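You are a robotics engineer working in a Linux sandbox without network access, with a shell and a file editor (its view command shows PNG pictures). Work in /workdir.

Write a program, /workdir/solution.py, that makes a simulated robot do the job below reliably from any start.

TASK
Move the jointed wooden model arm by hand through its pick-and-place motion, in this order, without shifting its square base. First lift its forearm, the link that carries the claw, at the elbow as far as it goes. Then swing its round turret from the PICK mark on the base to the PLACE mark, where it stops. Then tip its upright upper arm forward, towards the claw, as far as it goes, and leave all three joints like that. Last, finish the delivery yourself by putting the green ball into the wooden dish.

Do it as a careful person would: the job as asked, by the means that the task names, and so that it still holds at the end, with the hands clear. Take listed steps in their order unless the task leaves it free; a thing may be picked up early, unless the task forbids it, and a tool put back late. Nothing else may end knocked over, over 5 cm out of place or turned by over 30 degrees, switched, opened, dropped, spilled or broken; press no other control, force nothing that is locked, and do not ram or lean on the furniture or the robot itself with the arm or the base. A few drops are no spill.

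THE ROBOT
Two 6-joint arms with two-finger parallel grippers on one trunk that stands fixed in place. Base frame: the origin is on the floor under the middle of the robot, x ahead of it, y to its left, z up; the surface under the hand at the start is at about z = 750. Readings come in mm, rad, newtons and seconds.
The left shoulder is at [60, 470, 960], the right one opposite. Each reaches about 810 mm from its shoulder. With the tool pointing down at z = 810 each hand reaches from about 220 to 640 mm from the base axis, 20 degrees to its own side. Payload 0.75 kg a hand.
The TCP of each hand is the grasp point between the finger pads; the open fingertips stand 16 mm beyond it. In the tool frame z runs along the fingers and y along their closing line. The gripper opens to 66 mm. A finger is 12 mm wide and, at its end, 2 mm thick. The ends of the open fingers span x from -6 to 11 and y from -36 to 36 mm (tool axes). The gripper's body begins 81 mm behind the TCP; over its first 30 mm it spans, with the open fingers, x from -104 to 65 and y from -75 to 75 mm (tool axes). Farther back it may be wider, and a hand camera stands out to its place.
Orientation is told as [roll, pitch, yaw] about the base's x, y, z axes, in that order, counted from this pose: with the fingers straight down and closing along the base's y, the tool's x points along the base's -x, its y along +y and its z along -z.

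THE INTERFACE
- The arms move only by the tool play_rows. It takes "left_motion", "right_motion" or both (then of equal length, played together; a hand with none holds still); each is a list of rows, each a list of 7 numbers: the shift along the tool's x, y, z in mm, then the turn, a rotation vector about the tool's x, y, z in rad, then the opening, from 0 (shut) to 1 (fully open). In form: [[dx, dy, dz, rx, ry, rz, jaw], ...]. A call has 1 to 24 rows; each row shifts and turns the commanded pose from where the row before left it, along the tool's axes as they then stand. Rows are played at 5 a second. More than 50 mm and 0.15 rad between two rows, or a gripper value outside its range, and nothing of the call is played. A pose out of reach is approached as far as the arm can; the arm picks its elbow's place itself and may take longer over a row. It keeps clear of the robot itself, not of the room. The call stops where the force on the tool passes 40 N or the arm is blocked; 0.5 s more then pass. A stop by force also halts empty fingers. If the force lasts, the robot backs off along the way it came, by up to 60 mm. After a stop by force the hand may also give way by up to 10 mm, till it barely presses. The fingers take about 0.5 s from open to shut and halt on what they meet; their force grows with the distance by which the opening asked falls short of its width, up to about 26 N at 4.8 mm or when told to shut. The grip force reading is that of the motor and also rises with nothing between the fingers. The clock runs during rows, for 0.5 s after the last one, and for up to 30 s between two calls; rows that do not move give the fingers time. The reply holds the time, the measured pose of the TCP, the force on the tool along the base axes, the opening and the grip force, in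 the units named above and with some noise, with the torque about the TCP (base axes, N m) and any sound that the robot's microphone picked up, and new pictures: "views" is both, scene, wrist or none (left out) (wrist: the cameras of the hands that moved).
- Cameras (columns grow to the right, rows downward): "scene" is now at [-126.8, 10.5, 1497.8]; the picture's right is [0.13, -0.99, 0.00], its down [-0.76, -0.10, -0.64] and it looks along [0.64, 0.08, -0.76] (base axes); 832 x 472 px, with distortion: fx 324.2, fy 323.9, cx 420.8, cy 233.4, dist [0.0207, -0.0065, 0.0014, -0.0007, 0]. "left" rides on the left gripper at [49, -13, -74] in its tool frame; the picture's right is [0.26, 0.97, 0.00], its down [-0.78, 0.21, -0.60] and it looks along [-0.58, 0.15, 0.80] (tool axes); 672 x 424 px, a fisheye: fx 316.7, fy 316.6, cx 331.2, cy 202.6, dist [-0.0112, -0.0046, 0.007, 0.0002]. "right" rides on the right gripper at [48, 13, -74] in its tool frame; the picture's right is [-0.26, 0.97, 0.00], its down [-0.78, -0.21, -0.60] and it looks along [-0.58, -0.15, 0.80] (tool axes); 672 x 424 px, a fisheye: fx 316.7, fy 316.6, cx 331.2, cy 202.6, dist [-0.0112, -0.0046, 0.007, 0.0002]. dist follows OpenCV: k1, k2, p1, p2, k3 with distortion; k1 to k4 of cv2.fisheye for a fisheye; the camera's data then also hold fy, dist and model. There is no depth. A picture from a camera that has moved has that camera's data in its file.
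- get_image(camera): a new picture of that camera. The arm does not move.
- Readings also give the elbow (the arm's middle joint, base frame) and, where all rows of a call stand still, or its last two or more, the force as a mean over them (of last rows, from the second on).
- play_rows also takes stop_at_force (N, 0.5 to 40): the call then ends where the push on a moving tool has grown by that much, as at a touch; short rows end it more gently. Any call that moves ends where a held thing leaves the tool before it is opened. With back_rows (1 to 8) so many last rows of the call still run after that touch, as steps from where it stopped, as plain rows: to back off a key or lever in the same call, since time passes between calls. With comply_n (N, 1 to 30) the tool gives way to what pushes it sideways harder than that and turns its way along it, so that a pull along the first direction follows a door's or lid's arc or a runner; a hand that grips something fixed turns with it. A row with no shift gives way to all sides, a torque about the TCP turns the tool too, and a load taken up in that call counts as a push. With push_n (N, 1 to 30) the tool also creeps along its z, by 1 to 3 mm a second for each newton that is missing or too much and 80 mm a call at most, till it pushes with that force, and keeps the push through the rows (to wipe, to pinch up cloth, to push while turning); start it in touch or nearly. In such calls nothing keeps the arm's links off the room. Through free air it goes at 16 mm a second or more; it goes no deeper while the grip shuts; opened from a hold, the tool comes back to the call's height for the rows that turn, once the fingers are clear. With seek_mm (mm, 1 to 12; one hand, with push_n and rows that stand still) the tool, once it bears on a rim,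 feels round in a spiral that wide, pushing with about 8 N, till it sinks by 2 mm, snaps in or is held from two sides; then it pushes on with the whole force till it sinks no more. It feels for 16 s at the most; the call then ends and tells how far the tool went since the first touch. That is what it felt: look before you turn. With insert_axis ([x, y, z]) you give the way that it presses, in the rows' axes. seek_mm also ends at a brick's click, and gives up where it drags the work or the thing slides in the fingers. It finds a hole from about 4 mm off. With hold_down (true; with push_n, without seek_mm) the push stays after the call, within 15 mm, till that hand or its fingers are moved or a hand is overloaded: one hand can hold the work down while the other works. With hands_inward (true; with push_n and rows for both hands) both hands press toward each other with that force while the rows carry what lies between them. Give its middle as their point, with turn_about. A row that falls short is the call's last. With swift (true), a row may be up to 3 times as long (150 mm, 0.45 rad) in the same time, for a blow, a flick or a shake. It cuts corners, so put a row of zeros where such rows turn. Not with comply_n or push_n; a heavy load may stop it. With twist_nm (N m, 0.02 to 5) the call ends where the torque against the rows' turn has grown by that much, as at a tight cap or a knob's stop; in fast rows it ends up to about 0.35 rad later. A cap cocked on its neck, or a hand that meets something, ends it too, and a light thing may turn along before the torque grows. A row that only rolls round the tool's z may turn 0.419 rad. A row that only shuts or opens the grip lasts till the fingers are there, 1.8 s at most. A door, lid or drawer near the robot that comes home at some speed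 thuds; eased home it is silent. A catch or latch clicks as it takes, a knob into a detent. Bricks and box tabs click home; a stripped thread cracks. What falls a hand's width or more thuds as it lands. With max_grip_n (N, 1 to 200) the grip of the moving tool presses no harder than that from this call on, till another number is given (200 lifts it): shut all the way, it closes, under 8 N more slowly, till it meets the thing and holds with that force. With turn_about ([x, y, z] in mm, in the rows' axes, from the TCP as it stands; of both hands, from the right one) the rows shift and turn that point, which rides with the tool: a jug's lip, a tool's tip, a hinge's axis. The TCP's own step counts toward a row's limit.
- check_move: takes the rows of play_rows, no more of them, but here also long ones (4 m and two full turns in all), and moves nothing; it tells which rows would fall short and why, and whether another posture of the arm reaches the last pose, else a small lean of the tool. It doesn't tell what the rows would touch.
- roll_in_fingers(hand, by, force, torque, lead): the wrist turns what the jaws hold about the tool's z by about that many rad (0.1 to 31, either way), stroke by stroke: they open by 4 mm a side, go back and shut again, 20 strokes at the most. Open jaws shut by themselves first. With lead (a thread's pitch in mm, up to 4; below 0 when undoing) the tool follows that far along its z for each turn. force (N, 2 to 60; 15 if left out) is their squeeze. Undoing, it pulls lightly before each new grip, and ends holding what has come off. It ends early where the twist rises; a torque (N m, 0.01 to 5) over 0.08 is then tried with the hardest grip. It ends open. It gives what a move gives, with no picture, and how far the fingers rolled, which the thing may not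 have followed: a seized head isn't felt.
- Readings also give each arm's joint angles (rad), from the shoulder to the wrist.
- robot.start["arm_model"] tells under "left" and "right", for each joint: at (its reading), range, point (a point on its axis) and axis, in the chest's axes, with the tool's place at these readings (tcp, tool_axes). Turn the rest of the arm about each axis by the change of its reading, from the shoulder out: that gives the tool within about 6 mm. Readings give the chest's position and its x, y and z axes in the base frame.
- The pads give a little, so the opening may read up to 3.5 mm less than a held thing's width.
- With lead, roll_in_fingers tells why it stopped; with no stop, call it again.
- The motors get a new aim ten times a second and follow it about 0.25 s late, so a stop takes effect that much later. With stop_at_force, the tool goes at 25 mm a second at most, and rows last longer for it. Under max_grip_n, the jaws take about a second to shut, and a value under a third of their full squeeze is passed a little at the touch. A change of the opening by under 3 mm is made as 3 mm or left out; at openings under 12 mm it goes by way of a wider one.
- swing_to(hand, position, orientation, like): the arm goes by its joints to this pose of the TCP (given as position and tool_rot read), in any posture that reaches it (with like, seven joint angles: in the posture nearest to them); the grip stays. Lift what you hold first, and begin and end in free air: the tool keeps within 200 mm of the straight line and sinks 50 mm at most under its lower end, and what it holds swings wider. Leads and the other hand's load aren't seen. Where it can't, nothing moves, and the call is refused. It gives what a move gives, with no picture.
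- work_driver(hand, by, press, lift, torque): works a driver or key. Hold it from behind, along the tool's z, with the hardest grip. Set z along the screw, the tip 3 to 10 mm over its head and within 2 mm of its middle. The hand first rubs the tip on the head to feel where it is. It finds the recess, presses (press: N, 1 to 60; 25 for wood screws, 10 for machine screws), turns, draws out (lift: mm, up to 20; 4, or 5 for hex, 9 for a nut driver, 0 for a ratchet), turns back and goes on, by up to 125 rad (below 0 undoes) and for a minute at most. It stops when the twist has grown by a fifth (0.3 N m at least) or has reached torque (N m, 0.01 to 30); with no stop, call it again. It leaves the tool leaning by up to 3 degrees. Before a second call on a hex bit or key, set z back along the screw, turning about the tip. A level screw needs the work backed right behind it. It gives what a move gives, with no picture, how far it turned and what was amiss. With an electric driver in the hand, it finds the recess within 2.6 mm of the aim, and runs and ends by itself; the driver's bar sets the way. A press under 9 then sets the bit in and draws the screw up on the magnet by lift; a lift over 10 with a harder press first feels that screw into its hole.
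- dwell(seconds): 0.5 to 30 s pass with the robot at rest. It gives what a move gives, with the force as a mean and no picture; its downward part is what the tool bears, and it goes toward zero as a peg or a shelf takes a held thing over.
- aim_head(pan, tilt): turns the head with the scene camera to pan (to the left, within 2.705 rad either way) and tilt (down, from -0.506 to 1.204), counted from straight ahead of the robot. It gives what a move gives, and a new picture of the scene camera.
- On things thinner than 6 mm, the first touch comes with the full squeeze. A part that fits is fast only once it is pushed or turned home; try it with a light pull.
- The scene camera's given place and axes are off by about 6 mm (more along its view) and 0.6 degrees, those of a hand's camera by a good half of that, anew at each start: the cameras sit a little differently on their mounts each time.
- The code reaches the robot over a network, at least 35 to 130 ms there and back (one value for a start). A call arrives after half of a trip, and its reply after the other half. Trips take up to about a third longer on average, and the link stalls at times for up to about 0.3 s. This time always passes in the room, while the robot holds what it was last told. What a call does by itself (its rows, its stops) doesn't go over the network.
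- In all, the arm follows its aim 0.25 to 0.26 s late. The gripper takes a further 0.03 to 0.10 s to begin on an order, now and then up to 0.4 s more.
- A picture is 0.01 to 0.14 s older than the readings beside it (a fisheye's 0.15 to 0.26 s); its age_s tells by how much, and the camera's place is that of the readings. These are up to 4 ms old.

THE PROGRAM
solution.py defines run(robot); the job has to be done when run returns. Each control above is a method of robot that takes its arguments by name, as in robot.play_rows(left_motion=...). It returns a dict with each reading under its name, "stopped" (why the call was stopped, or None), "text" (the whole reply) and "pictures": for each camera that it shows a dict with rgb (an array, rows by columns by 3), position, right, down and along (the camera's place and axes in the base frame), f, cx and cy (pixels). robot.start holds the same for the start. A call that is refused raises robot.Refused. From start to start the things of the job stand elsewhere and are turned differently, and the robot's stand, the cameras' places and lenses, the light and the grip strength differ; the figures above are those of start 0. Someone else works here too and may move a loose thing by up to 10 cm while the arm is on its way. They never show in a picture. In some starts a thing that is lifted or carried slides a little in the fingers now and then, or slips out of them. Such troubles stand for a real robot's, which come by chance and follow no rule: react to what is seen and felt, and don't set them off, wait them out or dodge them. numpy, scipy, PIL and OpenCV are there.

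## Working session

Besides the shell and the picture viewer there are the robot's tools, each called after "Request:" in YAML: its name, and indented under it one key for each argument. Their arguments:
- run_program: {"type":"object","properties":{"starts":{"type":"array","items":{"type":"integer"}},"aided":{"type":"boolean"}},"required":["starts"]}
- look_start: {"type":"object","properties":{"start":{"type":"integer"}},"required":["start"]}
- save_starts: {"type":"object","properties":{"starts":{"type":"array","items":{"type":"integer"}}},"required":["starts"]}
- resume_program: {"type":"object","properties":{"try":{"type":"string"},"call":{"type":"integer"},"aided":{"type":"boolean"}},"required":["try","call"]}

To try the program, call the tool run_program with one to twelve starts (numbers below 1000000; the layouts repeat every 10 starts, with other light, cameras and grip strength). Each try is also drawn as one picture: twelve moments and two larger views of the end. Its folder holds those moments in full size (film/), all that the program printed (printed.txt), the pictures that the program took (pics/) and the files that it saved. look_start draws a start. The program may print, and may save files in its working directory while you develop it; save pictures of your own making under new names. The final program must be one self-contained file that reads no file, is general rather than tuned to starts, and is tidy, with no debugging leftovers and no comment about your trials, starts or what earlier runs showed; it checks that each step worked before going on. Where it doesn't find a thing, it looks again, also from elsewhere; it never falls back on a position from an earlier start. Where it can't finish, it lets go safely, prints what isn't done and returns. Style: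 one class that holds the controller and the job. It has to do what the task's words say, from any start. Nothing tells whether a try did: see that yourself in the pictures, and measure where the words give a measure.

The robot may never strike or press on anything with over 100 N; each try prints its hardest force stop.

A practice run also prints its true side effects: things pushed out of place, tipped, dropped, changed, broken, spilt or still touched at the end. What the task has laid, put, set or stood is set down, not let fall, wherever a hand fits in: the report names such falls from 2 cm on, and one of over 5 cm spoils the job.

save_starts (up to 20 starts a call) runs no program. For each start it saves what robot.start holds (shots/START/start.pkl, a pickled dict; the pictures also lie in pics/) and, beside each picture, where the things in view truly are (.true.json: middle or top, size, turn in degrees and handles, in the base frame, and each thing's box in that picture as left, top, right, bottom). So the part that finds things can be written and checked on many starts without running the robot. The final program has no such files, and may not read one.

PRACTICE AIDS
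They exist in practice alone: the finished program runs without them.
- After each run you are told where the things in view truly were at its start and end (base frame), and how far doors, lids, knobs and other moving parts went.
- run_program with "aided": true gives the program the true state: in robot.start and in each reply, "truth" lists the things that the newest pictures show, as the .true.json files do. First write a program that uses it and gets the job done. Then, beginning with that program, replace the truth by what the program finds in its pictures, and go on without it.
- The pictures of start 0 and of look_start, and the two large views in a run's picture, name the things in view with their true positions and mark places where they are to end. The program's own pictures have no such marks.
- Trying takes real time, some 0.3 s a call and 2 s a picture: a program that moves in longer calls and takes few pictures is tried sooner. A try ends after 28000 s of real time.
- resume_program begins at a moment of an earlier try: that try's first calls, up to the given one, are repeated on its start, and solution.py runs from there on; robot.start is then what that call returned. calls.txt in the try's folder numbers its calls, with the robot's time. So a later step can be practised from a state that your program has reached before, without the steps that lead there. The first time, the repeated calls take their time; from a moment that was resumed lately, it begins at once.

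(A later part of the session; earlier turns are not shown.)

View /workdir/view/m.png

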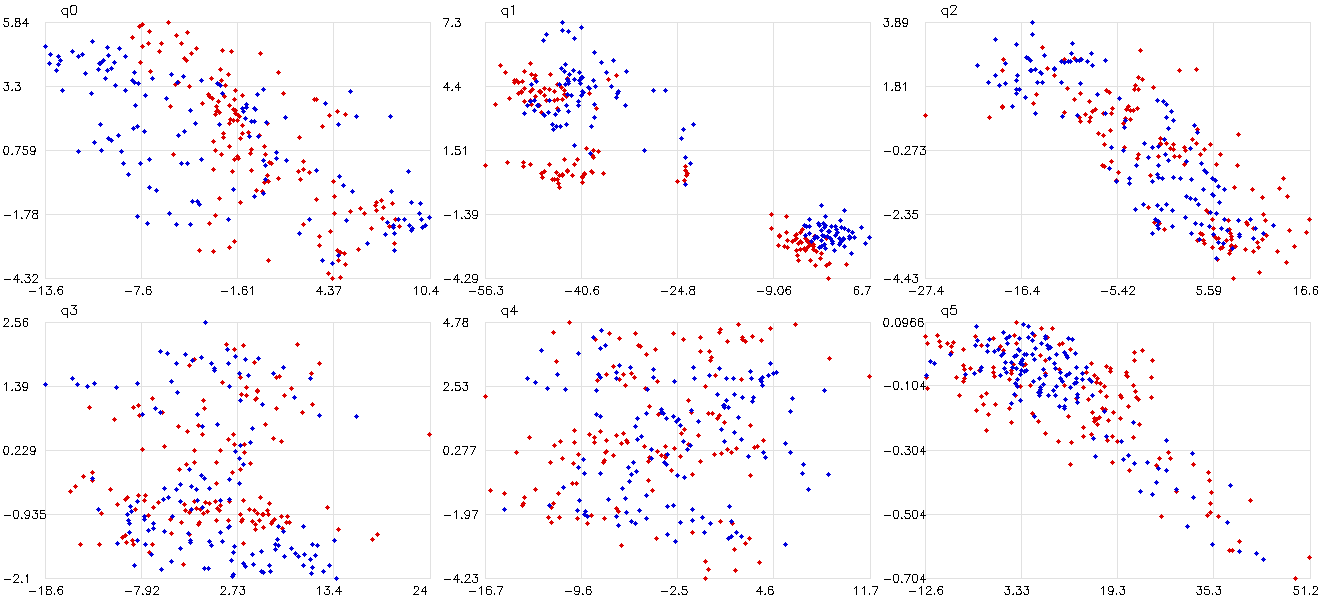

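```bash
cd /workdir && ls -la src dev && wc -l src/*.py && cat src/a_geometry.py src/b_kinematics.py
```

```text
dev:
total 168
drwxr-xr-x 2 agent agent 4096 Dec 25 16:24 .
drwxr-xr-x 9 agent agent 4096 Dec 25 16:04 ..
-rw-r--r-- 1 agent agent  192 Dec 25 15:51 b.sh
-rw-r--r-- 1 agent agent 1188 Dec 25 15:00 cam.py
-rw-r--r-- 1 agent agent  614 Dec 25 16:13 core.py
-rw-r--r-- 1 agent agent 1048 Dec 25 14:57 e1.py
-rw-r--r-- 1 agent agent 1254 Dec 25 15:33 e10.py
-rw-r--r-- 1 agent agent 1286 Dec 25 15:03 e2.py
-rw-r--r-- 1 agent agent  846 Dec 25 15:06 e3.py
-rw-r--r-- 1 agent agent  699 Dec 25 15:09 e4.py
-rw-r--r-- 1 agent agent 1156 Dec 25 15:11 e5.py
-rw-r--r-- 1 agent agent  684 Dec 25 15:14 e6.py
-rw-r--r-- 1 agent agent  947 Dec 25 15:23 e7.py
-rw-r--r-- 1 agent agent 1273 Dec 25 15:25 e8.py
-rw-r--r-- 1 agent agent 1065 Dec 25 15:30 e9.py
-rw-r--r-- 1 agent agent 6120 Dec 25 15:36 fit.py
-rw-r--r-- 1 agent agent 1433 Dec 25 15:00 g1.py
-rw-r--r-- 1 agent agent 2308 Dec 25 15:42 g10.py
-rw-r--r-- 1 agent agent  373 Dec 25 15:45 g11.py
-rw-r--r-- 1 agent agent 1952 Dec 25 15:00 g2.py
-rw-r--r-- 1 agent agent  530 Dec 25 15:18 g3.py
-rw-r--r-- 1 agent agent  624 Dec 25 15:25 g4.py
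-rw-r--r-- 1 agent agent 1067 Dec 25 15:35 g5.py
-rw-r--r-- 1 agent agent  594 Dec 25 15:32 g6.py
-rw-r--r-- 1 agent agent 1378 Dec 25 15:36 g7.py
-rw-r--r-- 1 agent agent 2417 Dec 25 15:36 g8.py
-rw-r--r-- 1 agent agent 1004 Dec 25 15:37 g9.py
-rw-r--r-- 1 agent agent 2268 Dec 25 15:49 h1.py
-rw-r--r-- 1 agent agent 1233 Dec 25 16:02 h2.py
-rw-r--r-- 1 agent agent  837 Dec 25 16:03 h3.py
-rw-r--r-- 1 agent agent  857 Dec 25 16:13 h4.py
-rw-r--r-- 1 agent agent 1416 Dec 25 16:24 h5.py
-rw-r--r-- 1 agent agent 2582 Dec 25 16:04 harness.py
-rw-r--r-- 1 agent agent 4354 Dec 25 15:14 lib.py
-rw-r--r-- 1 agent agent 1540 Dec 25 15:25 lib2.py
-rw-r--r-- 1 agent agent  143 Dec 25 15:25 mk.sh
-rw-r--r-- 1 agent agent  608 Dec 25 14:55 mont.py
-rw-r--r-- 1 agent agent  163 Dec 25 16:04 p.sh
-rw-r--r-- 1 agent agent 1044 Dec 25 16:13 plot.py
-rw-r--r-- 1 agent agent 1006 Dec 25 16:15 x1.py

src:
total 60
drwxr-xr-x 2 agent agent  4096 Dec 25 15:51 .
drwxr-xr-x 9 agent agent  4096 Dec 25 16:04 ..
-rw-r--r-- 1 agent agent  2230 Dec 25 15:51 a_geometry.py
-rw-r--r-- 1 agent agent  4161 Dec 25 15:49 b_kinematics.py
-rw-r--r-- 1 agent agent  4948 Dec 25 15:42 c_pictures.py
-rw-r--r-- 1 agent agent  7030 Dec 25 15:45 d_model.py
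-rw-r--r-- 1 agent agent  3540 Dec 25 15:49 e_calibration.py
-rw-r--r-- 1 agent agent 13569 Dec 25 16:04 g_job.py
-rw-r--r-- 1 agent agent    44 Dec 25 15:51 z_run.py
   71 src/a_geometry.py
   78 src/b_kinematics.py
   93 src/c_pictures.py
  131 src/d_model.py
   70 src/e_calibration.py
  273 src/g_job.py
    4 src/z_run.py
  720 total
"""Move the wooden model arm through its pick-and-place motion, then put the green ball in the dish.

The left hand pinches the model's forearm across its edges and leads it along each joint's arc.
The wrist supplies the torque, so the light base is hardly pushed. The right hand carries the ball.
Lengths are in mm. The robot's joints are in rad, every other angle is in degrees.
"""
import warnings
from types import SimpleNamespace

import cv2
import numpy as np
from scipy.optimize import least_squares
from scipy.spatial.transform import Rotation

TABLE_Z = 750.0
UP = np.array([0.0, 0.0, 1.0])


# ---------------------------------------------------------------------------------- geometry

def unit(v):
    v = np.asarray(v, float)
    return v / (np.linalg.norm(v, axis=-1, keepdims=True) + 1e-12)


def pose(position=(0, 0, 0), turn=(0, 0, 0)):
    """A 4 x 4 pose from a position and a rotation vector in degrees or a rotation matrix."""
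    turn = np.asarray(turn, float)
    result = np.eye(4)
    result[:3, :3] = turn if turn.ndim == 2 else cv2.Rodrigues(np.radians(turn))[0]
    result[:3, 3] = position
    return result


def inverse(t):
    return pose(-t[:3, 3] @ t[:3, :3], t[:3, :3].T)


def apply(t, points):
    return np.asarray(points, float) @ t[:3, :3].T + t[:3, 3]


def turn_of(t):
    """The rotation vector of a pose, in degrees."""
    return np.degrees(Rotation.from_matrix(t[:3, :3]).as_rotvec())


def difference(a, b):
    """The shift and the turn, along the fixed axes, that take pose b to pose a."""
    return np.r_[a[:3, 3] - b[:3, 3], turn_of(a[:3, :3] @ b[:3, :3].T)]


def displaced(t, change):
    return pose(t[:3, 3] + change[:3], pose(turn=change[3:6])[:3, :3] @ t[:3, :3])


def tool_pose(position, fingers, camera_side):
    """The tool pose with the fingers along one direction and the camera towards another."""
    z = unit(fingers)
    x = unit(camera_side - z * (z @ camera_side))
    return pose(position, np.c_[x, np.cross(z, x), z])


def circle(count):
    angles = np.linspace(0, 2 * np.pi, count, endpoint=False)
    return np.c_[np.cos(angles), np.sin(angles)]


def hull(points):
    return cv2.convexHull(np.asarray(points, np.float32), returnPoints=False).ravel()


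# -------------------------------------------------------------------------------- the robot's arms

MOVING = [0, 1, 3, 4, 5, 6]                  # the six joints among the seven readings
FINGERS_DOWN = np.diag([-1.0, 1.0, -1.0])    # the tool's axes at zero roll, pitch and yaw
# How far the command leads each joint while it turns backwards and forwards: friction and sag.
LEAD = np.array([[-3, -42, -13, -6, -6, -3], [3, -5, 2, 3, 1, 3]]) * 1e-3
LEAD_RANGE = np.array([6, 18, 14, 10, 12, 0]) * 1e-3
# The outline of the open fingers as the right hand's camera sees them, in the tool's frame.
FINGER_OUTLINE = np.array([
    [[14.7, -50.7, -20.6], [7.2, -33.0, 18.1], [-2.7, -32.5, 17.3], [-15.3, -36.3, -15.2]],
    [[-22.4, 38.6, -41.6], [-2.5, 33.2, 17.3], [7.5, 33.5, 18.2], [18.0, 57.6, -35.3]]])


def describe_arm(start, name):
    """An arm's kinematics, with room for its command and for what is learnt about its errors."""
    model = start["arm_model"][name]
    chest = pose(start["chest position"], np.transpose(start["chest axes"]))
    tool_axes = Rotation.from_matrix(chest[:3, :3] @ np.transpose(model["tool_axes"])).as_matrix()
    return SimpleNamespace(
        name=name, at=np.array(model["at"])[MOVING], limits=np.array(model["range"])[MOVING].T,
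        points=apply(chest, model["point"])[MOVING], axes=unit(model["axis"])[MOVING] @ chest[:3, :3].T,
        tool=pose(apply(chest, model["tcp"]), tool_axes),
        fingers=FINGER_OUTLINE if name == "right" else FINGER_OUTLINE[:, ::-1] * (1, -1, 1),
        command=None, jaw=1.0, lead=LEAD.copy(), offsets=np.zeros(6), mount=np.zeros(6),
        mount_guess=np.zeros(6), mount_spread=np.repeat([3.5, 0.4], 3))


def forward(arm, joints, with_slopes=False):
    """The tool's pose at these joint angles, and if asked how it shifts and turns with each."""
    turns = Rotation.from_rotvec(arm.axes * (joints - arm.at)[:, None]).as_matrix()
    chain, axes, points = np.eye(4), [], []
    for axis, point, turn in zip(arm.axes, arm.points, turns):
        axes.append(chain[:3, :3] @ axis)
        points.append(apply(chain, point))
        chain = chain @ pose(point - turn @ point, turn)
    tool = chain @ arm.tool
    if not with_slopes:
        return tool
    return tool, np.c_[np.cross(axes, tool[:3, 3] - points), np.degrees(axes)].T


def solve(arm, goal, joints):
    """The joint angles near the given ones that put the tool at the goal, or None."""
    weights = np.array([1, 1, 1, 3, 3, 3])
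    for _ in range(60):
        tool, slopes = forward(arm, joints, with_slopes=True)
        error, slopes = weights * difference(goal, tool), weights[:, None] * slopes
        if np.linalg.norm(error) < 0.02:
            return joints
        step = np.linalg.solve(slopes.T @ slopes + 4 * np.eye(6), slopes.T @ error)
        joints = joints + step * min(1, 0.3 / np.abs(step).max())
    return None


def plan_line(arm, joints, goal, pace):
    """Joint angles along a straight way to the goal, `pace` mm apart, or None if there is no such way.

    The last joint rolls the way round that keeps it inside its range.
    """
    start = forward(arm, joints)
    shift, axis = goal[:3, 3] - start[:3, 3], np.cross(start[:3, 2], goal[:3, 2])
    angle = np.degrees(np.arctan2(np.linalg.norm(axis), start[:3, 2] @ goal[:3, 2]))
    change = np.r_[shift, axis * angle / (np.linalg.norm(axis) + 1e-12)]
    count = int(max(np.linalg.norm(shift), 3.5 * angle) / pace) + 1
    path = [joints]
    for target in [displaced(start, change * (i + 1) / count) for i in range(count)] + [goal]:
        path.append(solve(arm, target, path[-1]))
        if path[-1] is None:
            return None
    path = np.delete(path, -2, axis=0)
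    roll = np.clip((path[-1, 5] + np.pi) % (2 * np.pi) - np.pi, *(0.98 * arm.limits[:, 5]))
    path[:, 5] = np.linspace(joints[5], roll, count + 1)
    if (path[1:] < arm.limits[0] + 0.03).any() or (path[1:] > arm.limits[1] - 0.03).any():
        return None
    rows = max(count, int(np.ceil(abs(roll - joints[5]) / (0.007 * pace))))
    return np.transpose([np.interp(np.linspace(0, count, rows + 1), np.arange(count + 1), q) for q in path.T])[1:]
```

```bash
cd /workdir && cat src/g_job.py src/z_run.py
```

```text
# ------------------------------------------------------------------------------------ the job

STEP_NAMES = {LIFT: "lift the forearm", SWING: "swing the turret to PLACE", LEAN: "tip the upper arm forward"}
TRIES = 4
PARAMS = {LIFT: (1.5, 0.7, 0.0, 2.3, [((0, 0, 0), 3.5)]),
          SWING: (2.0, 1.5, -0.3, 1.5, [((0, 0, 1), 3.0)]),
          LEAN: (1.2, 1.0, 0.0, 0.5, [((0, 0, 0.7), 2.0), ((0, 0, 1.2), 3.0)])}
GRIP = np.array([88.0, 6.0, 0.0])            # where the forearm is pinched, in its own frame
SIDEWAYS_POSTURE = np.array([1.0, 0.5, 1.8, 1.2, -1.0, 2.2])


class Delivery:
    """The controller of both arms and the job. A step that cannot be done raises RuntimeError."""

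    def __init__(self, robot):
        self.robot, self.readings = robot, dict(robot.start)
        self.left, self.right = (describe_arm(robot.start, name) for name in ("left", "right"))
        for arm in (self.left, self.right):
            arm.command = self.read_pose(arm)
        self.model, self.views, self.stages = build_model(), [], []

    # ---- reading and moving

    def call(self, control, **arguments):
        reply = getattr(self.robot, control)(**arguments)
        self.readings.update(reply)
        return reply

    def read_pose(self, arm):
        turn = Rotation.from_euler("xyz", self.readings[f"{arm.name}_tool_rot"]).as_matrix()
        return pose(self.readings[f"{arm.name}_position"], turn @ FINGERS_DOWN)

    def joints(self, arm):
        """The joint angles that go with the tool's pose as read."""
        angles = np.array(self.readings[f"{arm.name}_joint angles"])[MOVING]
        solved = solve(arm, self.read_pose(arm), angles)
        return angles if solved is None else solved

    def tool(self, arm):
        """Where the tool truly is, as far as the arm's errors are known."""
        return forward(arm, self.joints(arm) + arm.offsets)

    def gap(self, arm):
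        return self.readings[f"{arm.name}_finger_gap"]

    def play(self, arm, commands):
        """Command these poses, one a row. Tells whether the arm went all the way."""
        rows = []
        for command in commands:
            change = difference(command, arm.command)
            count = int(max(np.linalg.norm(change[:3]) / 48, np.linalg.norm(change[3:]) / 8.4)) + 1
            for _ in range(count):
                axes = arm.command[:3, :3]
                rows.append([*change[:3] @ axes / count, *np.radians(change[3:]) @ axes / count, arm.jaw])
                arm.command = displaced(arm.command, change / count)
        for first in range(0, len(rows), 24):
            reply = self.call("play_rows", **{f"{arm.name}_motion": np.array(rows[first:first + 24]).tolist()})
            if reply["stopped"] or "out of reach" in reply["text"]:
                self.rest(arm)
                return False
        return True

    def rest(self, arm):
        """Command the arm to where it stands. After a stop this is the only way to know the command."""
        self.swing(arm, self.joints(arm) + LEAD.mean(0))

    def swing(self, arm, joints):
        arm.command = forward(arm, joints)
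        with warnings.catch_warnings():
            warnings.simplefilter("ignore")   # roll and yaw are one and the same for a level tool
            orientation = Rotation.from_matrix(arm.command[:3, :3] @ FINGERS_DOWN).as_euler("xyz")
        self.call("swing_to", hand=arm.name, position=arm.command[:3, 3].tolist(),
                  orientation=orientation.tolist(), like=np.insert(joints, 2, 0).tolist())

    def set_jaw(self, arm, jaw):
        arm.jaw = jaw
        self.play(arm, [arm.command] * 3)

    def follow(self, arm, path, learn):
        """Go along true joint angles. The command leads each joint by its friction, which is learnt."""
        last = self.joints(arm)
        lead = solve(arm, arm.command, last)
        lead = arm.lead.mean(0) if lead is None else np.clip(lead - last, *np.sort(arm.lead, axis=0))
        commands = []
        for joints in path - arm.offsets:
            moving = np.array([joints < last - 1e-3, joints > last + 1e-3])
            lead = np.where(moving.any(0), (moving * arm.lead).sum(0), lead)
            commands.append(forward(arm, joints + lead))
            last = np.where(moving.any(0), joints, last)
        if not self.play(arm, commands):
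            return False
        arm.lead = np.clip(arm.lead + learn * moving * (last - self.joints(arm)), LEAD - LEAD_RANGE, LEAD + LEAD_RANGE)
        return True

    def step(self, arm, goal, pace=20.0, learn=0.5):
        """Go straight to a true pose, at `pace` mm a row. Tells whether nothing stopped the arm."""
        path = plan_line(arm, self.joints(arm) + arm.offsets, goal, pace)
        if path is None:
            raise RuntimeError(f"the {arm.name} hand cannot reach {goal[:3, 3].round()}")
        return self.follow(arm, path, learn)

    def move(self, arm, goal, pace=20.0, within=np.inf):
        """Go to a true pose through free air, and close in on it till it is within so many mm."""
        for _ in range(5):
            if not self.step(arm, goal, pace):
                raise RuntimeError(f"something is in the way of the {arm.name} hand")
            if np.linalg.norm(self.tool(arm)[:3, 3] - goal[:3, 3]) <= within:
                break

    # ---- looking

    def picture(self, camera):
        return read_picture(self.call("get_image", camera=camera)["pictures"][camera])

    def hand_picture(self, arm):
        self.call("dwell", seconds=0.7)   # the picture is older than the readings
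        picture = self.picture(arm.name)
        picture.joints, picture.on_tool = self.joints(arm), inverse(self.read_pose(arm)) @ picture.pose
        picture.camera = camera_pose(arm, picture, arm.offsets, arm.mount)
        picture.hidden = hidden_pixels(arm, picture)
        return picture

    def measure_mount(self, arm, picture):
        """Learn from the fingers in a picture how the camera sits, unless that is known already."""
        if not arm.mount_guess.any():
            fit = fit_fingers(arm, picture)
            if fit.share > 0.6:
                arm.mount_guess[:3], arm.mount[:3], arm.mount_spread[:3] = fit.x, fit.x, 0.7

    def search(self, find, name):
        """Find a thing with the head camera, turning the head if it is not seen."""
        for attempt, (pan, tilt) in enumerate([(0, 0), (0.0, 0.95), (0.4, 0.85), (-0.4, 0.85), (0.0, 0.7)]):
            if attempt:
                self.call("aim_head", pan=pan, tilt=tilt)
                self.call("dwell", seconds=0.5)
            found = find(self.picture("scene"))
            if found is not None:
                return found
        raise RuntimeError(f"the {name} is not to be seen")

    def park(self):
        """Draw both hands in and to their sides, fingers down."""
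        for arm, place in ((self.left, (300, 420, 1100)), (self.right, (230, -330, 1080))):
            inward = self.tool(arm)
            inward[0, 3] = min(inward[0, 3], place[0])
            self.move(arm, inward, pace=30)
            self.move(arm, pose(place, FINGERS_DOWN), pace=30)
            self.rest(arm)
            self.measure_mount(arm, self.hand_picture(arm))

    # ---- the wooden model

    @property
    def state(self):
        return self.stages[-1].state

    def begin_stage(self, change, spread):
        state = change + (self.state if self.stages else 0)
        self.stages.append(SimpleNamespace(state=state, change=change, spread=np.array(spread, float)))

    def viewpoint(self, swing, back, height, ahead, pitch=0, roll=0):
        """A tool pose that faces the side of the model's arm as it stands at this swing."""
        side = base_pose(self.state) @ pose((0, 0, 0), (0, 0, -swing)) @ pose((ahead, 0, height), (-pitch, 0, 0))
        return side @ tool_pose((0, -back, 0), (0, 1, 0), UP) @ pose(turn=(0, 0, roll))

    def observe(self, viewpoint, guesses=(), wide=False):
        """Look at the model from a viewpoint and refine all that is known. Tells whether it was seen."""
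        self.move(self.left, viewpoint)
        picture = self.hand_picture(self.left)
        self.measure_mount(self.left, picture)
        base, angles, camera = base_pose(self.state), self.state[4:], picture.camera

        def best_of(starts, spread):
            return max((fit_model(picture, camera, self.model, *start[:2], spread, start[2], picture.hidden)
                        for start in starts), key=lambda fit: fit.count)

        fit = best_of([(base, a, reach) for a in (angles, *guesses) for reach in (8, 18, 30)],
                      (8, 8, 8, 2, 2, 2, 4, 4, 4))
        if wide or fit.share < 0.6:
            turns = [camera @ pose(turn=(a, b, 0)) @ inverse(camera) for a in (-5, 0, 5) for b in (-5, 0, 5)]
            fit = best_of([(fit.base, fit.angles, 8)] + [(turn @ base, a, 18) for turn in turns
                                                         for a in (angles, *guesses)], (15, 15, 15, 3, 3, 3, 4, 4, 4))
        fit = best_of([(fit.base, fit.angles, 5)], (15, 15, 15, 4, 4, 4, 10, 10, 10))   # forget the guess
        if fit.share < 0.55 or fit.count < 50:
            return False
        self.views.append(describe_view(picture, camera, fit, len(self.stages) - 1))
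        adjust(self.left, self.views, self.stages)
        return True

    def survey_model(self):
        """Find the model, then learn the left arm's errors by looking at it from along the hand's way."""
        self.begin_stage(self.search(lambda picture: find_model(picture, self.model), "wooden model"),
                         (15, 15, 3, 2, 3, 3, 4))
        joints = solve(self.left, self.viewpoint(0, 130, 230, 20, pitch=15), SIDEWAYS_POSTURE)
        if joints is None:
            raise RuntimeError("the wooden model is out of reach")
        self.swing(self.left, joints)
        tour = [(0, 130, 190, 20, 15), (0, 80, 200, 40), (0, 80, 200, 60, 0, 90), (45, 90, 200, 30, 0, 60),
                (90, 90, 200, 20), (90, 130, 220, 0, 10), (45, 110, 200, 0, 10)]
        for place in tour:
            self.observe(self.viewpoint(*place), wide=len(self.views) < 2)
        if len(self.views) < 4:
            raise RuntimeError("the hand camera does not make out the wooden model")

    def grip_pose(self, angles, back=0.0, low=0.0, roll=0.0):
        """The tool pose that pinches the forearm, drawn back, lowered or rolled the way it lifts."""
        hand = tool_pose(GRIP - (0, back, 0), (0, 1, 0), np.array([-1.0, 0, 0])) @ pose(turn=(0, 0, -roll))
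        return pose((0, 0, -low)) @ base_pose(self.state) @ link_poses(angles)[3] @ hand

    def pinch_forearm(self):
        angles = self.state[4:]
        self.move(self.left, self.grip_pose(angles, back=110, low=5))
        self.move(self.left, self.grip_pose(angles, back=35, low=4), pace=15)
        self.move(self.left, self.grip_pose(angles, low=0.5), pace=10, within=1.2)
        self.set_jaw(self.left, 0.0)
        return self.holds_forearm()

    def holds_forearm(self):
        return 10 < self.gap(self.left) < 22

    def lead_joint(self, joint):
        """Lead the pinched forearm along one joint's arc to its stop. Returns the angles reached."""
        angles = self.state[4:].copy()
        pace, overrun, low, roll, seat = PARAMS[joint]
        stop = STOP_ANGLES[joint]
        for angle in np.r_[np.arange(angles[joint] + pace / 2, stop + overrun, pace), stop + overrun]:
            angles[joint] = angle
            learn = 0.5 if angle < stop - 1.5 else 0.0   # no more force must build up against the stop
            if not (self.step(self.left, self.grip_pose(angles, low=low, roll=roll), learn=learn)
                    and self.holds_forearm()):
                return angles
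        for change, roll in seat:   # the wrist seats the elbow against its stop
            self.step(self.left, self.grip_pose(angles + change, roll=roll), learn=0.0)
        return angles

    def release_forearm(self):
        self.play(self.left, [forward(self.left, self.joints(self.left) + LEAD.mean(0))])
        self.set_jaw(self.left, 1.0)
        self.move(self.left, self.tool(self.left) @ pose((0, 0, -110)), pace=15)

    def check_model(self, joint, reached):
        """Measure the model anew after the hand has worked on a joint."""
        before = self.state[4:].copy()
        expected = np.minimum(reached, STOP_ANGLES)
        spread = np.full(3, 4.0)
        spread[joint] = 15
        self.begin_stage(np.r_[np.zeros(4), expected - before], (1.5, 1.5, 0.3, 0.7, *spread))
        guesses = np.linspace(before, expected, int(np.abs(expected - before).max() / 7) + 2)[:-1]
        swing, seen = expected[SWING], 0
        for place in [(120, 215, 30), (130, 200, 30, 35), (100, 200, 50, 15, 30), (140, 230, 0, 20, -20)]:
            seen += self.observe(self.viewpoint(swing, *place), guesses)
            if seen == 2:
                return
        raise RuntimeError("the hand camera does not make out the wooden model")

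    def at_stop(self, joint, tolerance=1.5):
        return self.state[4 + joint] > STOP_ANGLES[joint] - tolerance

    def move_joint(self, joint):
        for _ in range(TRIES):
            reached = self.lead_joint(joint) if self.pinch_forearm() else self.state[4:]
            self.release_forearm()
            self.check_model(joint, reached)
            if self.at_stop(joint):
                return
        raise RuntimeError("the joint does not reach its stop")

    def run(self):
        self.park()
        self.survey_model()
        for joint in STEP_NAMES:
            self.move_joint(joint)


def run(robot):
    Delivery(robot).run()
```

```bash
cd /workdir && cat src/c_pictures.py src/d_model.py src/e_calibration.py
```

```text
# ---------------------------------------------------------------------------------- pictures

def read_picture(data):
    """A picture with its lens, its camera's pose as read, and maps of what each pixel looks like."""
    rgb = cv2.GaussianBlur(data["rgb"].astype(np.float32), (0, 0), 0.7)
    brightness = rgb.mean(2)
    grey = rgb[brightness >= np.median(brightness)]
    cast = np.median(grey / grey.mean(1, keepdims=True), axis=0)
    red, green, blue = np.moveaxis(rgb / np.clip(cast, 0.85, 1.15), 2, 0)
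    total = red + green + blue + 30
    axes = Rotation.from_matrix(np.c_[data["right"], data["down"], data["along"]]).as_matrix()
    return SimpleNamespace(
        rgb=rgb, pose=pose(data["position"], axes), fisheye=data.get("model") == "fisheye",
        focus=np.array([data["f"], data.get("fy", data["f"])]), centre=np.array([data["cx"], data["cy"]]),
        dist=np.array(data.get("dist", np.zeros(5)), float),
        wood=np.clip((red - blue) / total / 0.2, 0.15, 1.15),
        green=np.clip((green - np.maximum(red, blue)) / total / 0.15, 0.1, 1.1),
        dark=-np.log(brightness + 10))


def project(picture, camera, points):
    """The pixels at which a camera at this pose sees the points."""
    x, y, z = np.moveaxis((np.asarray(points, float) - camera[:3, 3]) @ camera[:3, :3], -1, 0)
    k = picture.dist
    if picture.fisheye:
        radius = np.hypot(x, y) + 1e-9
        angle = np.arctan2(radius, z)
        scale = angle * np.polyval(np.r_[k[3::-1], 1], np.minimum(angle, 1.3) ** 2) / radius
        u, v = x * scale, y * scale
    else:
        x, y = x / np.maximum(z, 1), y / np.maximum(z, 1)
        r2 = x * x + y * y
        scale = np.polyval([k[4], k[1], k[0], 1], np.minimum(r2, 2.5))
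        u = x * scale + 2 * k[2] * x * y + k[3] * (r2 + 2 * x * x)
        v = y * scale + 2 * k[3] * x * y + k[2] * (r2 + 2 * y * y)
    return np.stack([u, v], -1) * picture.focus + picture.centre


def sample(image, pixels):
    pixels = np.asarray(pixels, np.float32)
    return cv2.remap(image, pixels[..., 0], pixels[..., 1], cv2.INTER_LINEAR)


def find_edges(picture, inside, pixels, normals, reach):
    """How far along each normal the map `inside` drops, and whether it does so clearly."""
    offsets = np.arange(-reach - 4, reach + 4.1, 0.5)
    line = pixels[:, None] + offsets[:, None] * normals[:, None]
    level, colour = sample(inside, line), sample(picture.rgb, line)
    drop = level[:, :-8] - level[:, 8:]
    contrast = np.linalg.norm(colour[:, 5:-3] - colour[:, 3:-5], axis=2)
    offsets, rows = offsets[4:-4], np.arange(len(pixels))
    score = drop * (1 - 0.4 * np.abs(offsets) / (reach + 2))
    best = 4 + score[:, 4:-4].argmax(1)
    peak = (contrast * (np.abs(np.arange(len(offsets)) - best[:, None]) <= 3)).argmax(1).clip(1)
    before, at, after = (contrast[rows, peak + i] for i in (-1, 0, 1))
    fraction = np.clip(0.5 * (before - after) / np.minimum(before - 2 * at + after, -1e-6), -1, 1)
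    return offsets[peak] + 0.5 * fraction, drop[rows, best] > 0.3


def fit_outline(picture, inside, outline, spread, reach, hidden=None):
    """Lay an outline on the picture's edges by changing its parameters, which start at zero.

    outline(x) gives a function from parameters to the pixels of the points that make the outline
    at x, and their outward normals. spread is how uncertain each parameter is, and reach how many
    pixels the outline may be off. The result tells the share of the outline that lies on an edge.
    """
    x, prior = np.zeros(len(spread)), 1 / np.asarray(spread, float) ** 2
    height, width = inside.shape
    for reach in [r for r in (40, 30, 24, 18, 12, 8, 5) if r <= reach] + [4, 3, 3, 3]:
        pixels_at, normals = outline(x)
        pixels = pixels_at(x)
        seen = ((pixels > 4) & (pixels < (width - 5, height - 5))).all(1)
        if hidden is not None and seen.any():
            seen &= sample(hidden, pixels[None])[0] < 0.5
        if seen.sum() < 12:
            return SimpleNamespace(x=x, share=0.0, count=0, information=np.diag(prior))
        offsets, clear = find_edges(picture, inside, pixels, normals, reach)
        edges, scale = pixels + offsets[:, None] * normals, max(0.6, reach / 6)
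        error = -offsets
        slopes = np.array([((pixels_at(x + 0.01 * d) - pixels) * normals).sum(1) / 0.01 for d in np.eye(len(x))])
        for _ in range(4):
            weight = (seen & clear) / (1 + (error / scale) ** 2) ** (1 if reach > 4 else 2) / (2.5 * scale) ** 2
            information = (slopes * weight) @ slopes.T
            x = x - np.linalg.solve(information + np.diag(prior), slopes @ (weight * error) + prior * x)
            error = ((pixels_at(x) - edges) * normals).sum(1)
    count = int((seen & clear & (np.abs(error) < 1.2)).sum())
    return SimpleNamespace(x=x, share=count / seen.sum(), count=count, information=information)


def normals_of(tangents):
    return unit(tangents[:, ::-1] * (1, -1))


# -------------------------------------------------------------------------------- the wooden model
# Its frame stands on the table under the middle of the base, x towards PICK and z up. Its state is
# x, y, z and yaw of that frame, then the turret's swing, the upper arm's lean and the forearm's lift.

SWING, LEAN, LIFT = 0, 1, 2
REST_ANGLES = np.array([0.0, 5.0, 22.0])
STOP_ANGLES = np.array([90.0, 30.0, 50.0])
BASE_SIDE, BASE_TOP = 200.0, 24.0


def base_pose(state):
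    return pose(state[:3], (0, 0, state[3]))


def link_poses(angles):
    """The base, the turret, the upper arm and the forearm in the model's frame."""
    turret = pose(turn=(0, 0, -angles[SWING]))
    upper_arm = turret @ pose((0, 0, 80), (0, angles[LEAN], 0))
    return np.array([np.eye(4), turret, upper_arm, upper_arm @ pose((0, 0, 110), (0, 10 - angles[LIFT], 0))])


def build_model():
    """The parts as prisms: their faces, and points on their edges with the two faces that meet there."""
    def rounded(corners, radius, count=16):
        return (np.array(corners)[:, None] + radius * circle(count)).reshape(-1, 2)

    corner = BASE_SIDE / 2 - 6
    prisms = [  # link, axis, section, extent along the axis
        (0, 2, rounded(corner * np.array([(-1, -1), (1, -1), (1, 1), (-1, 1)]), 6), (3, BASE_TOP)),
        (1, 2, rounded([(0, 0)], 45, 24), (25, 31)),
        (1, 2, rounded([(-34, 0)], 6, 12), (31, 81)),
        (1, 1, np.r_[rounded([(0, 80)], 16), [(-16, 31), (16, 31)]], (-18, 18)),
        (2, 1, rounded([(0, 0), (0, 110)], 11), (-11.2, 11.2)),
        (3, 1, rounded([(0, 0), (135, 0)], 9.1), (-5, 5)),
        (3, 1, np.array([(115, 17), (132, 31), (196, -46), (179, -60)]), (-24, 24))]
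    solids, marks = [], []
    for number, (link, axis, section, (low, high)) in enumerate(prisms):
        section = section[hull(section)].astype(float)
        sides = np.roll(section, -1, 0) - section
        normals, corners = (np.insert(v, axis, 0, axis=1) for v in (normals_of(sides), section))
        sides, along = np.insert(sides, axis, 0, axis=1), np.eye(3)[axis]
        solids.append((link, np.r_[normals, [along, -along]], np.r_[(normals * corners).sum(1), high, -low]))
        if number == len(prisms) - 1:   # the claw's box only hides things
            break
        for i, (start, side, normal) in enumerate(zip(corners, sides, normals)):
            for origin, edge, other in ((start + low * along, side, -along), (start + high * along, side, along),
                                        (start + low * along, (high - low) * along, normals[i - 1])):
                count = max(1, int(np.linalg.norm(edge) / 4))
                marks += [(link, origin + (k + 0.5) / count * edge, unit(edge), normal, other) for k in range(count)]
    links, points, *directions = map(np.array, zip(*marks))
    return SimpleNamespace(solids=solids, links=links, points=points, directions=directions)


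def model_points(model, angles, chosen):
    frames = link_poses(angles)[model.links[chosen]]
    return np.einsum("nij,nj->ni", frames[:, :3, :3], model.points[chosen]) + frames[:, :3, 3]


def model_silhouette(model, angles, eye):
    """Which edge points lie on the model's silhouette as seen from the eye, and the way out at each."""
    frames = link_poses(angles)
    rays = model_points(model, angles, slice(None)) - eye
    along, first, second = (np.einsum("nij,nj->ni", frames[model.links, :3, :3], d) for d in model.directions)
    chosen = np.flatnonzero((rays * first).sum(1) * (rays * second).sum(1) < 0)
    out = unit(np.cross(rays[chosen], along[chosen]))
    out *= np.sign((out * (first + second)[chosen]).sum(1))[:, None]
    free = np.ones(len(chosen), bool)
    for link, normals, limits in model.solids:
        room = limits - normals @ apply(inverse(frames[link]), eye)
        for beside in (0.002, 0.01):
            rate = (unit(rays[chosen]) + beside * out) @ frames[link, :3, :3] @ normals.T + 1e-12
            free &= np.where(rate < 0, room / rate, 0).max(1) >= np.where(rate > 0, room / rate, 1e9).min(1)
    return chosen[free], along[chosen[free]], out[free]


def fit_model(picture, camera, model, base, angles, spread, reach, hidden=None):
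    """Fit the base's pose (a shift and a turn in its own frame) and the three angles to a picture."""
    def camera_at(x):
        return inverse(base @ pose(x[:3], x[3:6])) @ camera

    def outline(x):
        eye = camera_at(x)
        chosen, along, out = model_silhouette(model, angles + x[6:], eye[:3, 3])
        points = model_points(model, angles + x[6:], chosen)
        pixels = project(picture, eye, points)
        normals = normals_of(project(picture, eye, points + 0.1 * along) - pixels)
        normals *= np.sign(((project(picture, eye, points + out) - pixels) * normals).sum(1))[:, None]
        return lambda y: project(picture, camera_at(y), model_points(model, angles + y[6:], chosen)), normals

    fit = fit_outline(picture, picture.wood, outline, spread, reach, hidden)
    fit.base, fit.angles = base @ pose(fit.x[:3], fit.x[3:6]), angles + fit.x[6:]
    return fit


def plan_view(picture, camera, inside, height, cell):
    """A map resampled on a level plane in front of the robot, and the place of each of its cells."""
    places = np.stack(np.meshgrid(np.arange(180, 850, cell), np.arange(-650, 650, cell), [height]), -1)[:, :, 0]
    return sample(inside, project(picture, camera, places)), places


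def best_places(score, places, count, apart):
    """The places of the highest peaks of a score, with their cells."""
    score = score.copy()
    for _ in range(count):
        cell = np.unravel_index(score.argmax(), score.shape)
        yield places[cell], cell
        score[np.linalg.norm(places - places[cell], axis=2) < apart] = -np.inf


def contrast_kernel(distance, inner, outer):
    """A filter that takes the mean within `inner` less the mean of a ring from `outer` on."""
    core, ring = distance <= inner, (distance >= outer) & (distance <= 1.25 * outer)
    return (core / core.sum() - ring / ring.sum()).astype(np.float32)


def find_model(picture, model):
    """The model's state from a picture of the whole table, or None."""
    wood, places = plan_view(picture, picture.pose, picture.wood, TABLE_Z + BASE_TOP, 5.0)
    grid = np.stack(np.meshgrid(*[np.arange(-200, 201, 5.0)] * 2, [0]), -1)[:, :, 0]
    yaws = np.arange(0, 90, 10)
    scores = np.array([
        cv2.filter2D(wood, -1, contrast_kernel(np.abs(apply(pose(turn=(0, 0, -yaw)), grid)).max(2), 95, 110))
        for yaw in yaws])
    fits = [fit_model(picture, picture.pose, model, pose((*place[:2], TABLE_Z), (0, 0, yaw)), REST_ANGLES,
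                      (10, 10, 3, 0.6, 0.6, 6, 3, 3, 5), 8)
            for place, cell in best_places(scores.max(0), places, 3, 120)
            for yaw in yaws[scores[:, cell[0], cell[1]].argmax()] + np.array([-180, -90, 0, 90])]
    best = max(fits, key=lambda fit: fit.share)
    return np.r_[best.base[:2, 3], TABLE_Z, turn_of(best.base)[2], best.angles] if best.share > 0.5 else None


# ------------------------------------------------------------------------------- hand and eye
# The joints read some degrees wrong and the hand cameras sit a little off their given places.

def camera_pose(arm, picture, offsets, mount):
    """Where a hand camera truly was when it took the picture."""
    return forward(arm, picture.joints + offsets) @ pose(mount[:3]) @ picture.on_tool @ pose(turn=mount[3:])


def fit_fingers(arm, picture):
    """Fit the camera's shift on its mount to the outline of the open fingers."""
    sides = np.diff(arm.fingers, axis=1)
    points = (arm.fingers[:, :-1] + np.linspace(0.12, 0.88, 10)[:, None, None, None] * sides).reshape(-1, 3)
    ahead = points + 0.01 * np.tile(sides.reshape(-1, 3), (10, 1))

    def outline(x):
        tangents = project(picture, picture.on_tool, ahead - x) - project(picture, picture.on_tool, points - x)
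        return lambda y: project(picture, picture.on_tool, points - y), normals_of(tangents)

    return fit_outline(picture, picture.dark, outline, (4, 4, 4), 30)


def hidden_pixels(arm, picture):
    """Where the open fingers and the rim of the lens hide the room."""
    mask = np.ones(picture.dark.shape, np.float32)
    cv2.circle(mask, picture.centre.astype(int).tolist(), 335, 0, -1)
    for finger in arm.fingers:
        root = np.array([(30, 45, -50), (25, 75, -50), (-40, 75, -60), (-40, 38, -60)]) * (1, np.sign(finger[0, 1]), 1)
        pixels = project(picture, picture.on_tool, np.r_[finger, root] - arm.mount[:3])
        cv2.fillConvexPoly(mask, pixels[hull(pixels)].astype(np.int32), 1)
    return cv2.dilate(mask, np.ones((11, 11), np.uint8))


def describe_view(picture, camera, fit, stage):
    """What a fit of the model tells about the hand and the model, with the weight that it deserves."""
    scatter = np.diag(np.repeat([0.4, 0.1, 0.3], 3) ** 2)
    covariance = np.linalg.inv(fit.information + 1e-4 * np.eye(9)) + scatter
    return SimpleNamespace(
        joints=picture.joints, on_tool=picture.on_tool, stage=stage, camera=inverse(fit.base) @ camera,
        angles=fit.angles, weights=np.linalg.cholesky(np.linalg.inv(covariance)).T)


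def adjust(arm, views, stages):
    """Set the arm's joint offsets, its camera mount and the model's states to explain all views best.

    A stage is a time in which the model stands still. It has the change expected since the stage
    before and how uncertain that is.
    """
    expected = np.concatenate([np.zeros(6), arm.mount_guess] + [stage.change for stage in stages])
    spread = np.concatenate([np.full(6, np.radians(2)), arm.mount_spread] + [stage.spread for stage in stages])

    def unpack(z):
        x = expected + z * spread
        return x[:6], x[6:12], np.cumsum(x[12:].reshape(-1, 7), axis=0)

    def residuals(z):
        offsets, mount, states = unpack(z)
        errors = [z]
        for view in views:
            state = states[view.stage]
            miss = view.camera @ inverse(camera_pose(arm, view, offsets, mount)) @ base_pose(state)
            errors.append(view.weights @ np.r_[miss[:3, 3], turn_of(miss), state[4:] - view.angles])
        return np.concatenate(errors)

    changes = np.diff([np.zeros(7)] + [stage.state for stage in stages], axis=0)
    known = (np.r_[arm.offsets, arm.mount, changes.ravel()] - expected) / spread
    best = least_squares(residuals, known, loss="soft_l1", f_scale=2, ftol=1e-4, max_nfev=25)
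    arm.offsets, arm.mount, states = unpack(best.x)
    for stage, state in zip(stages, states):
        stage.state = state
```

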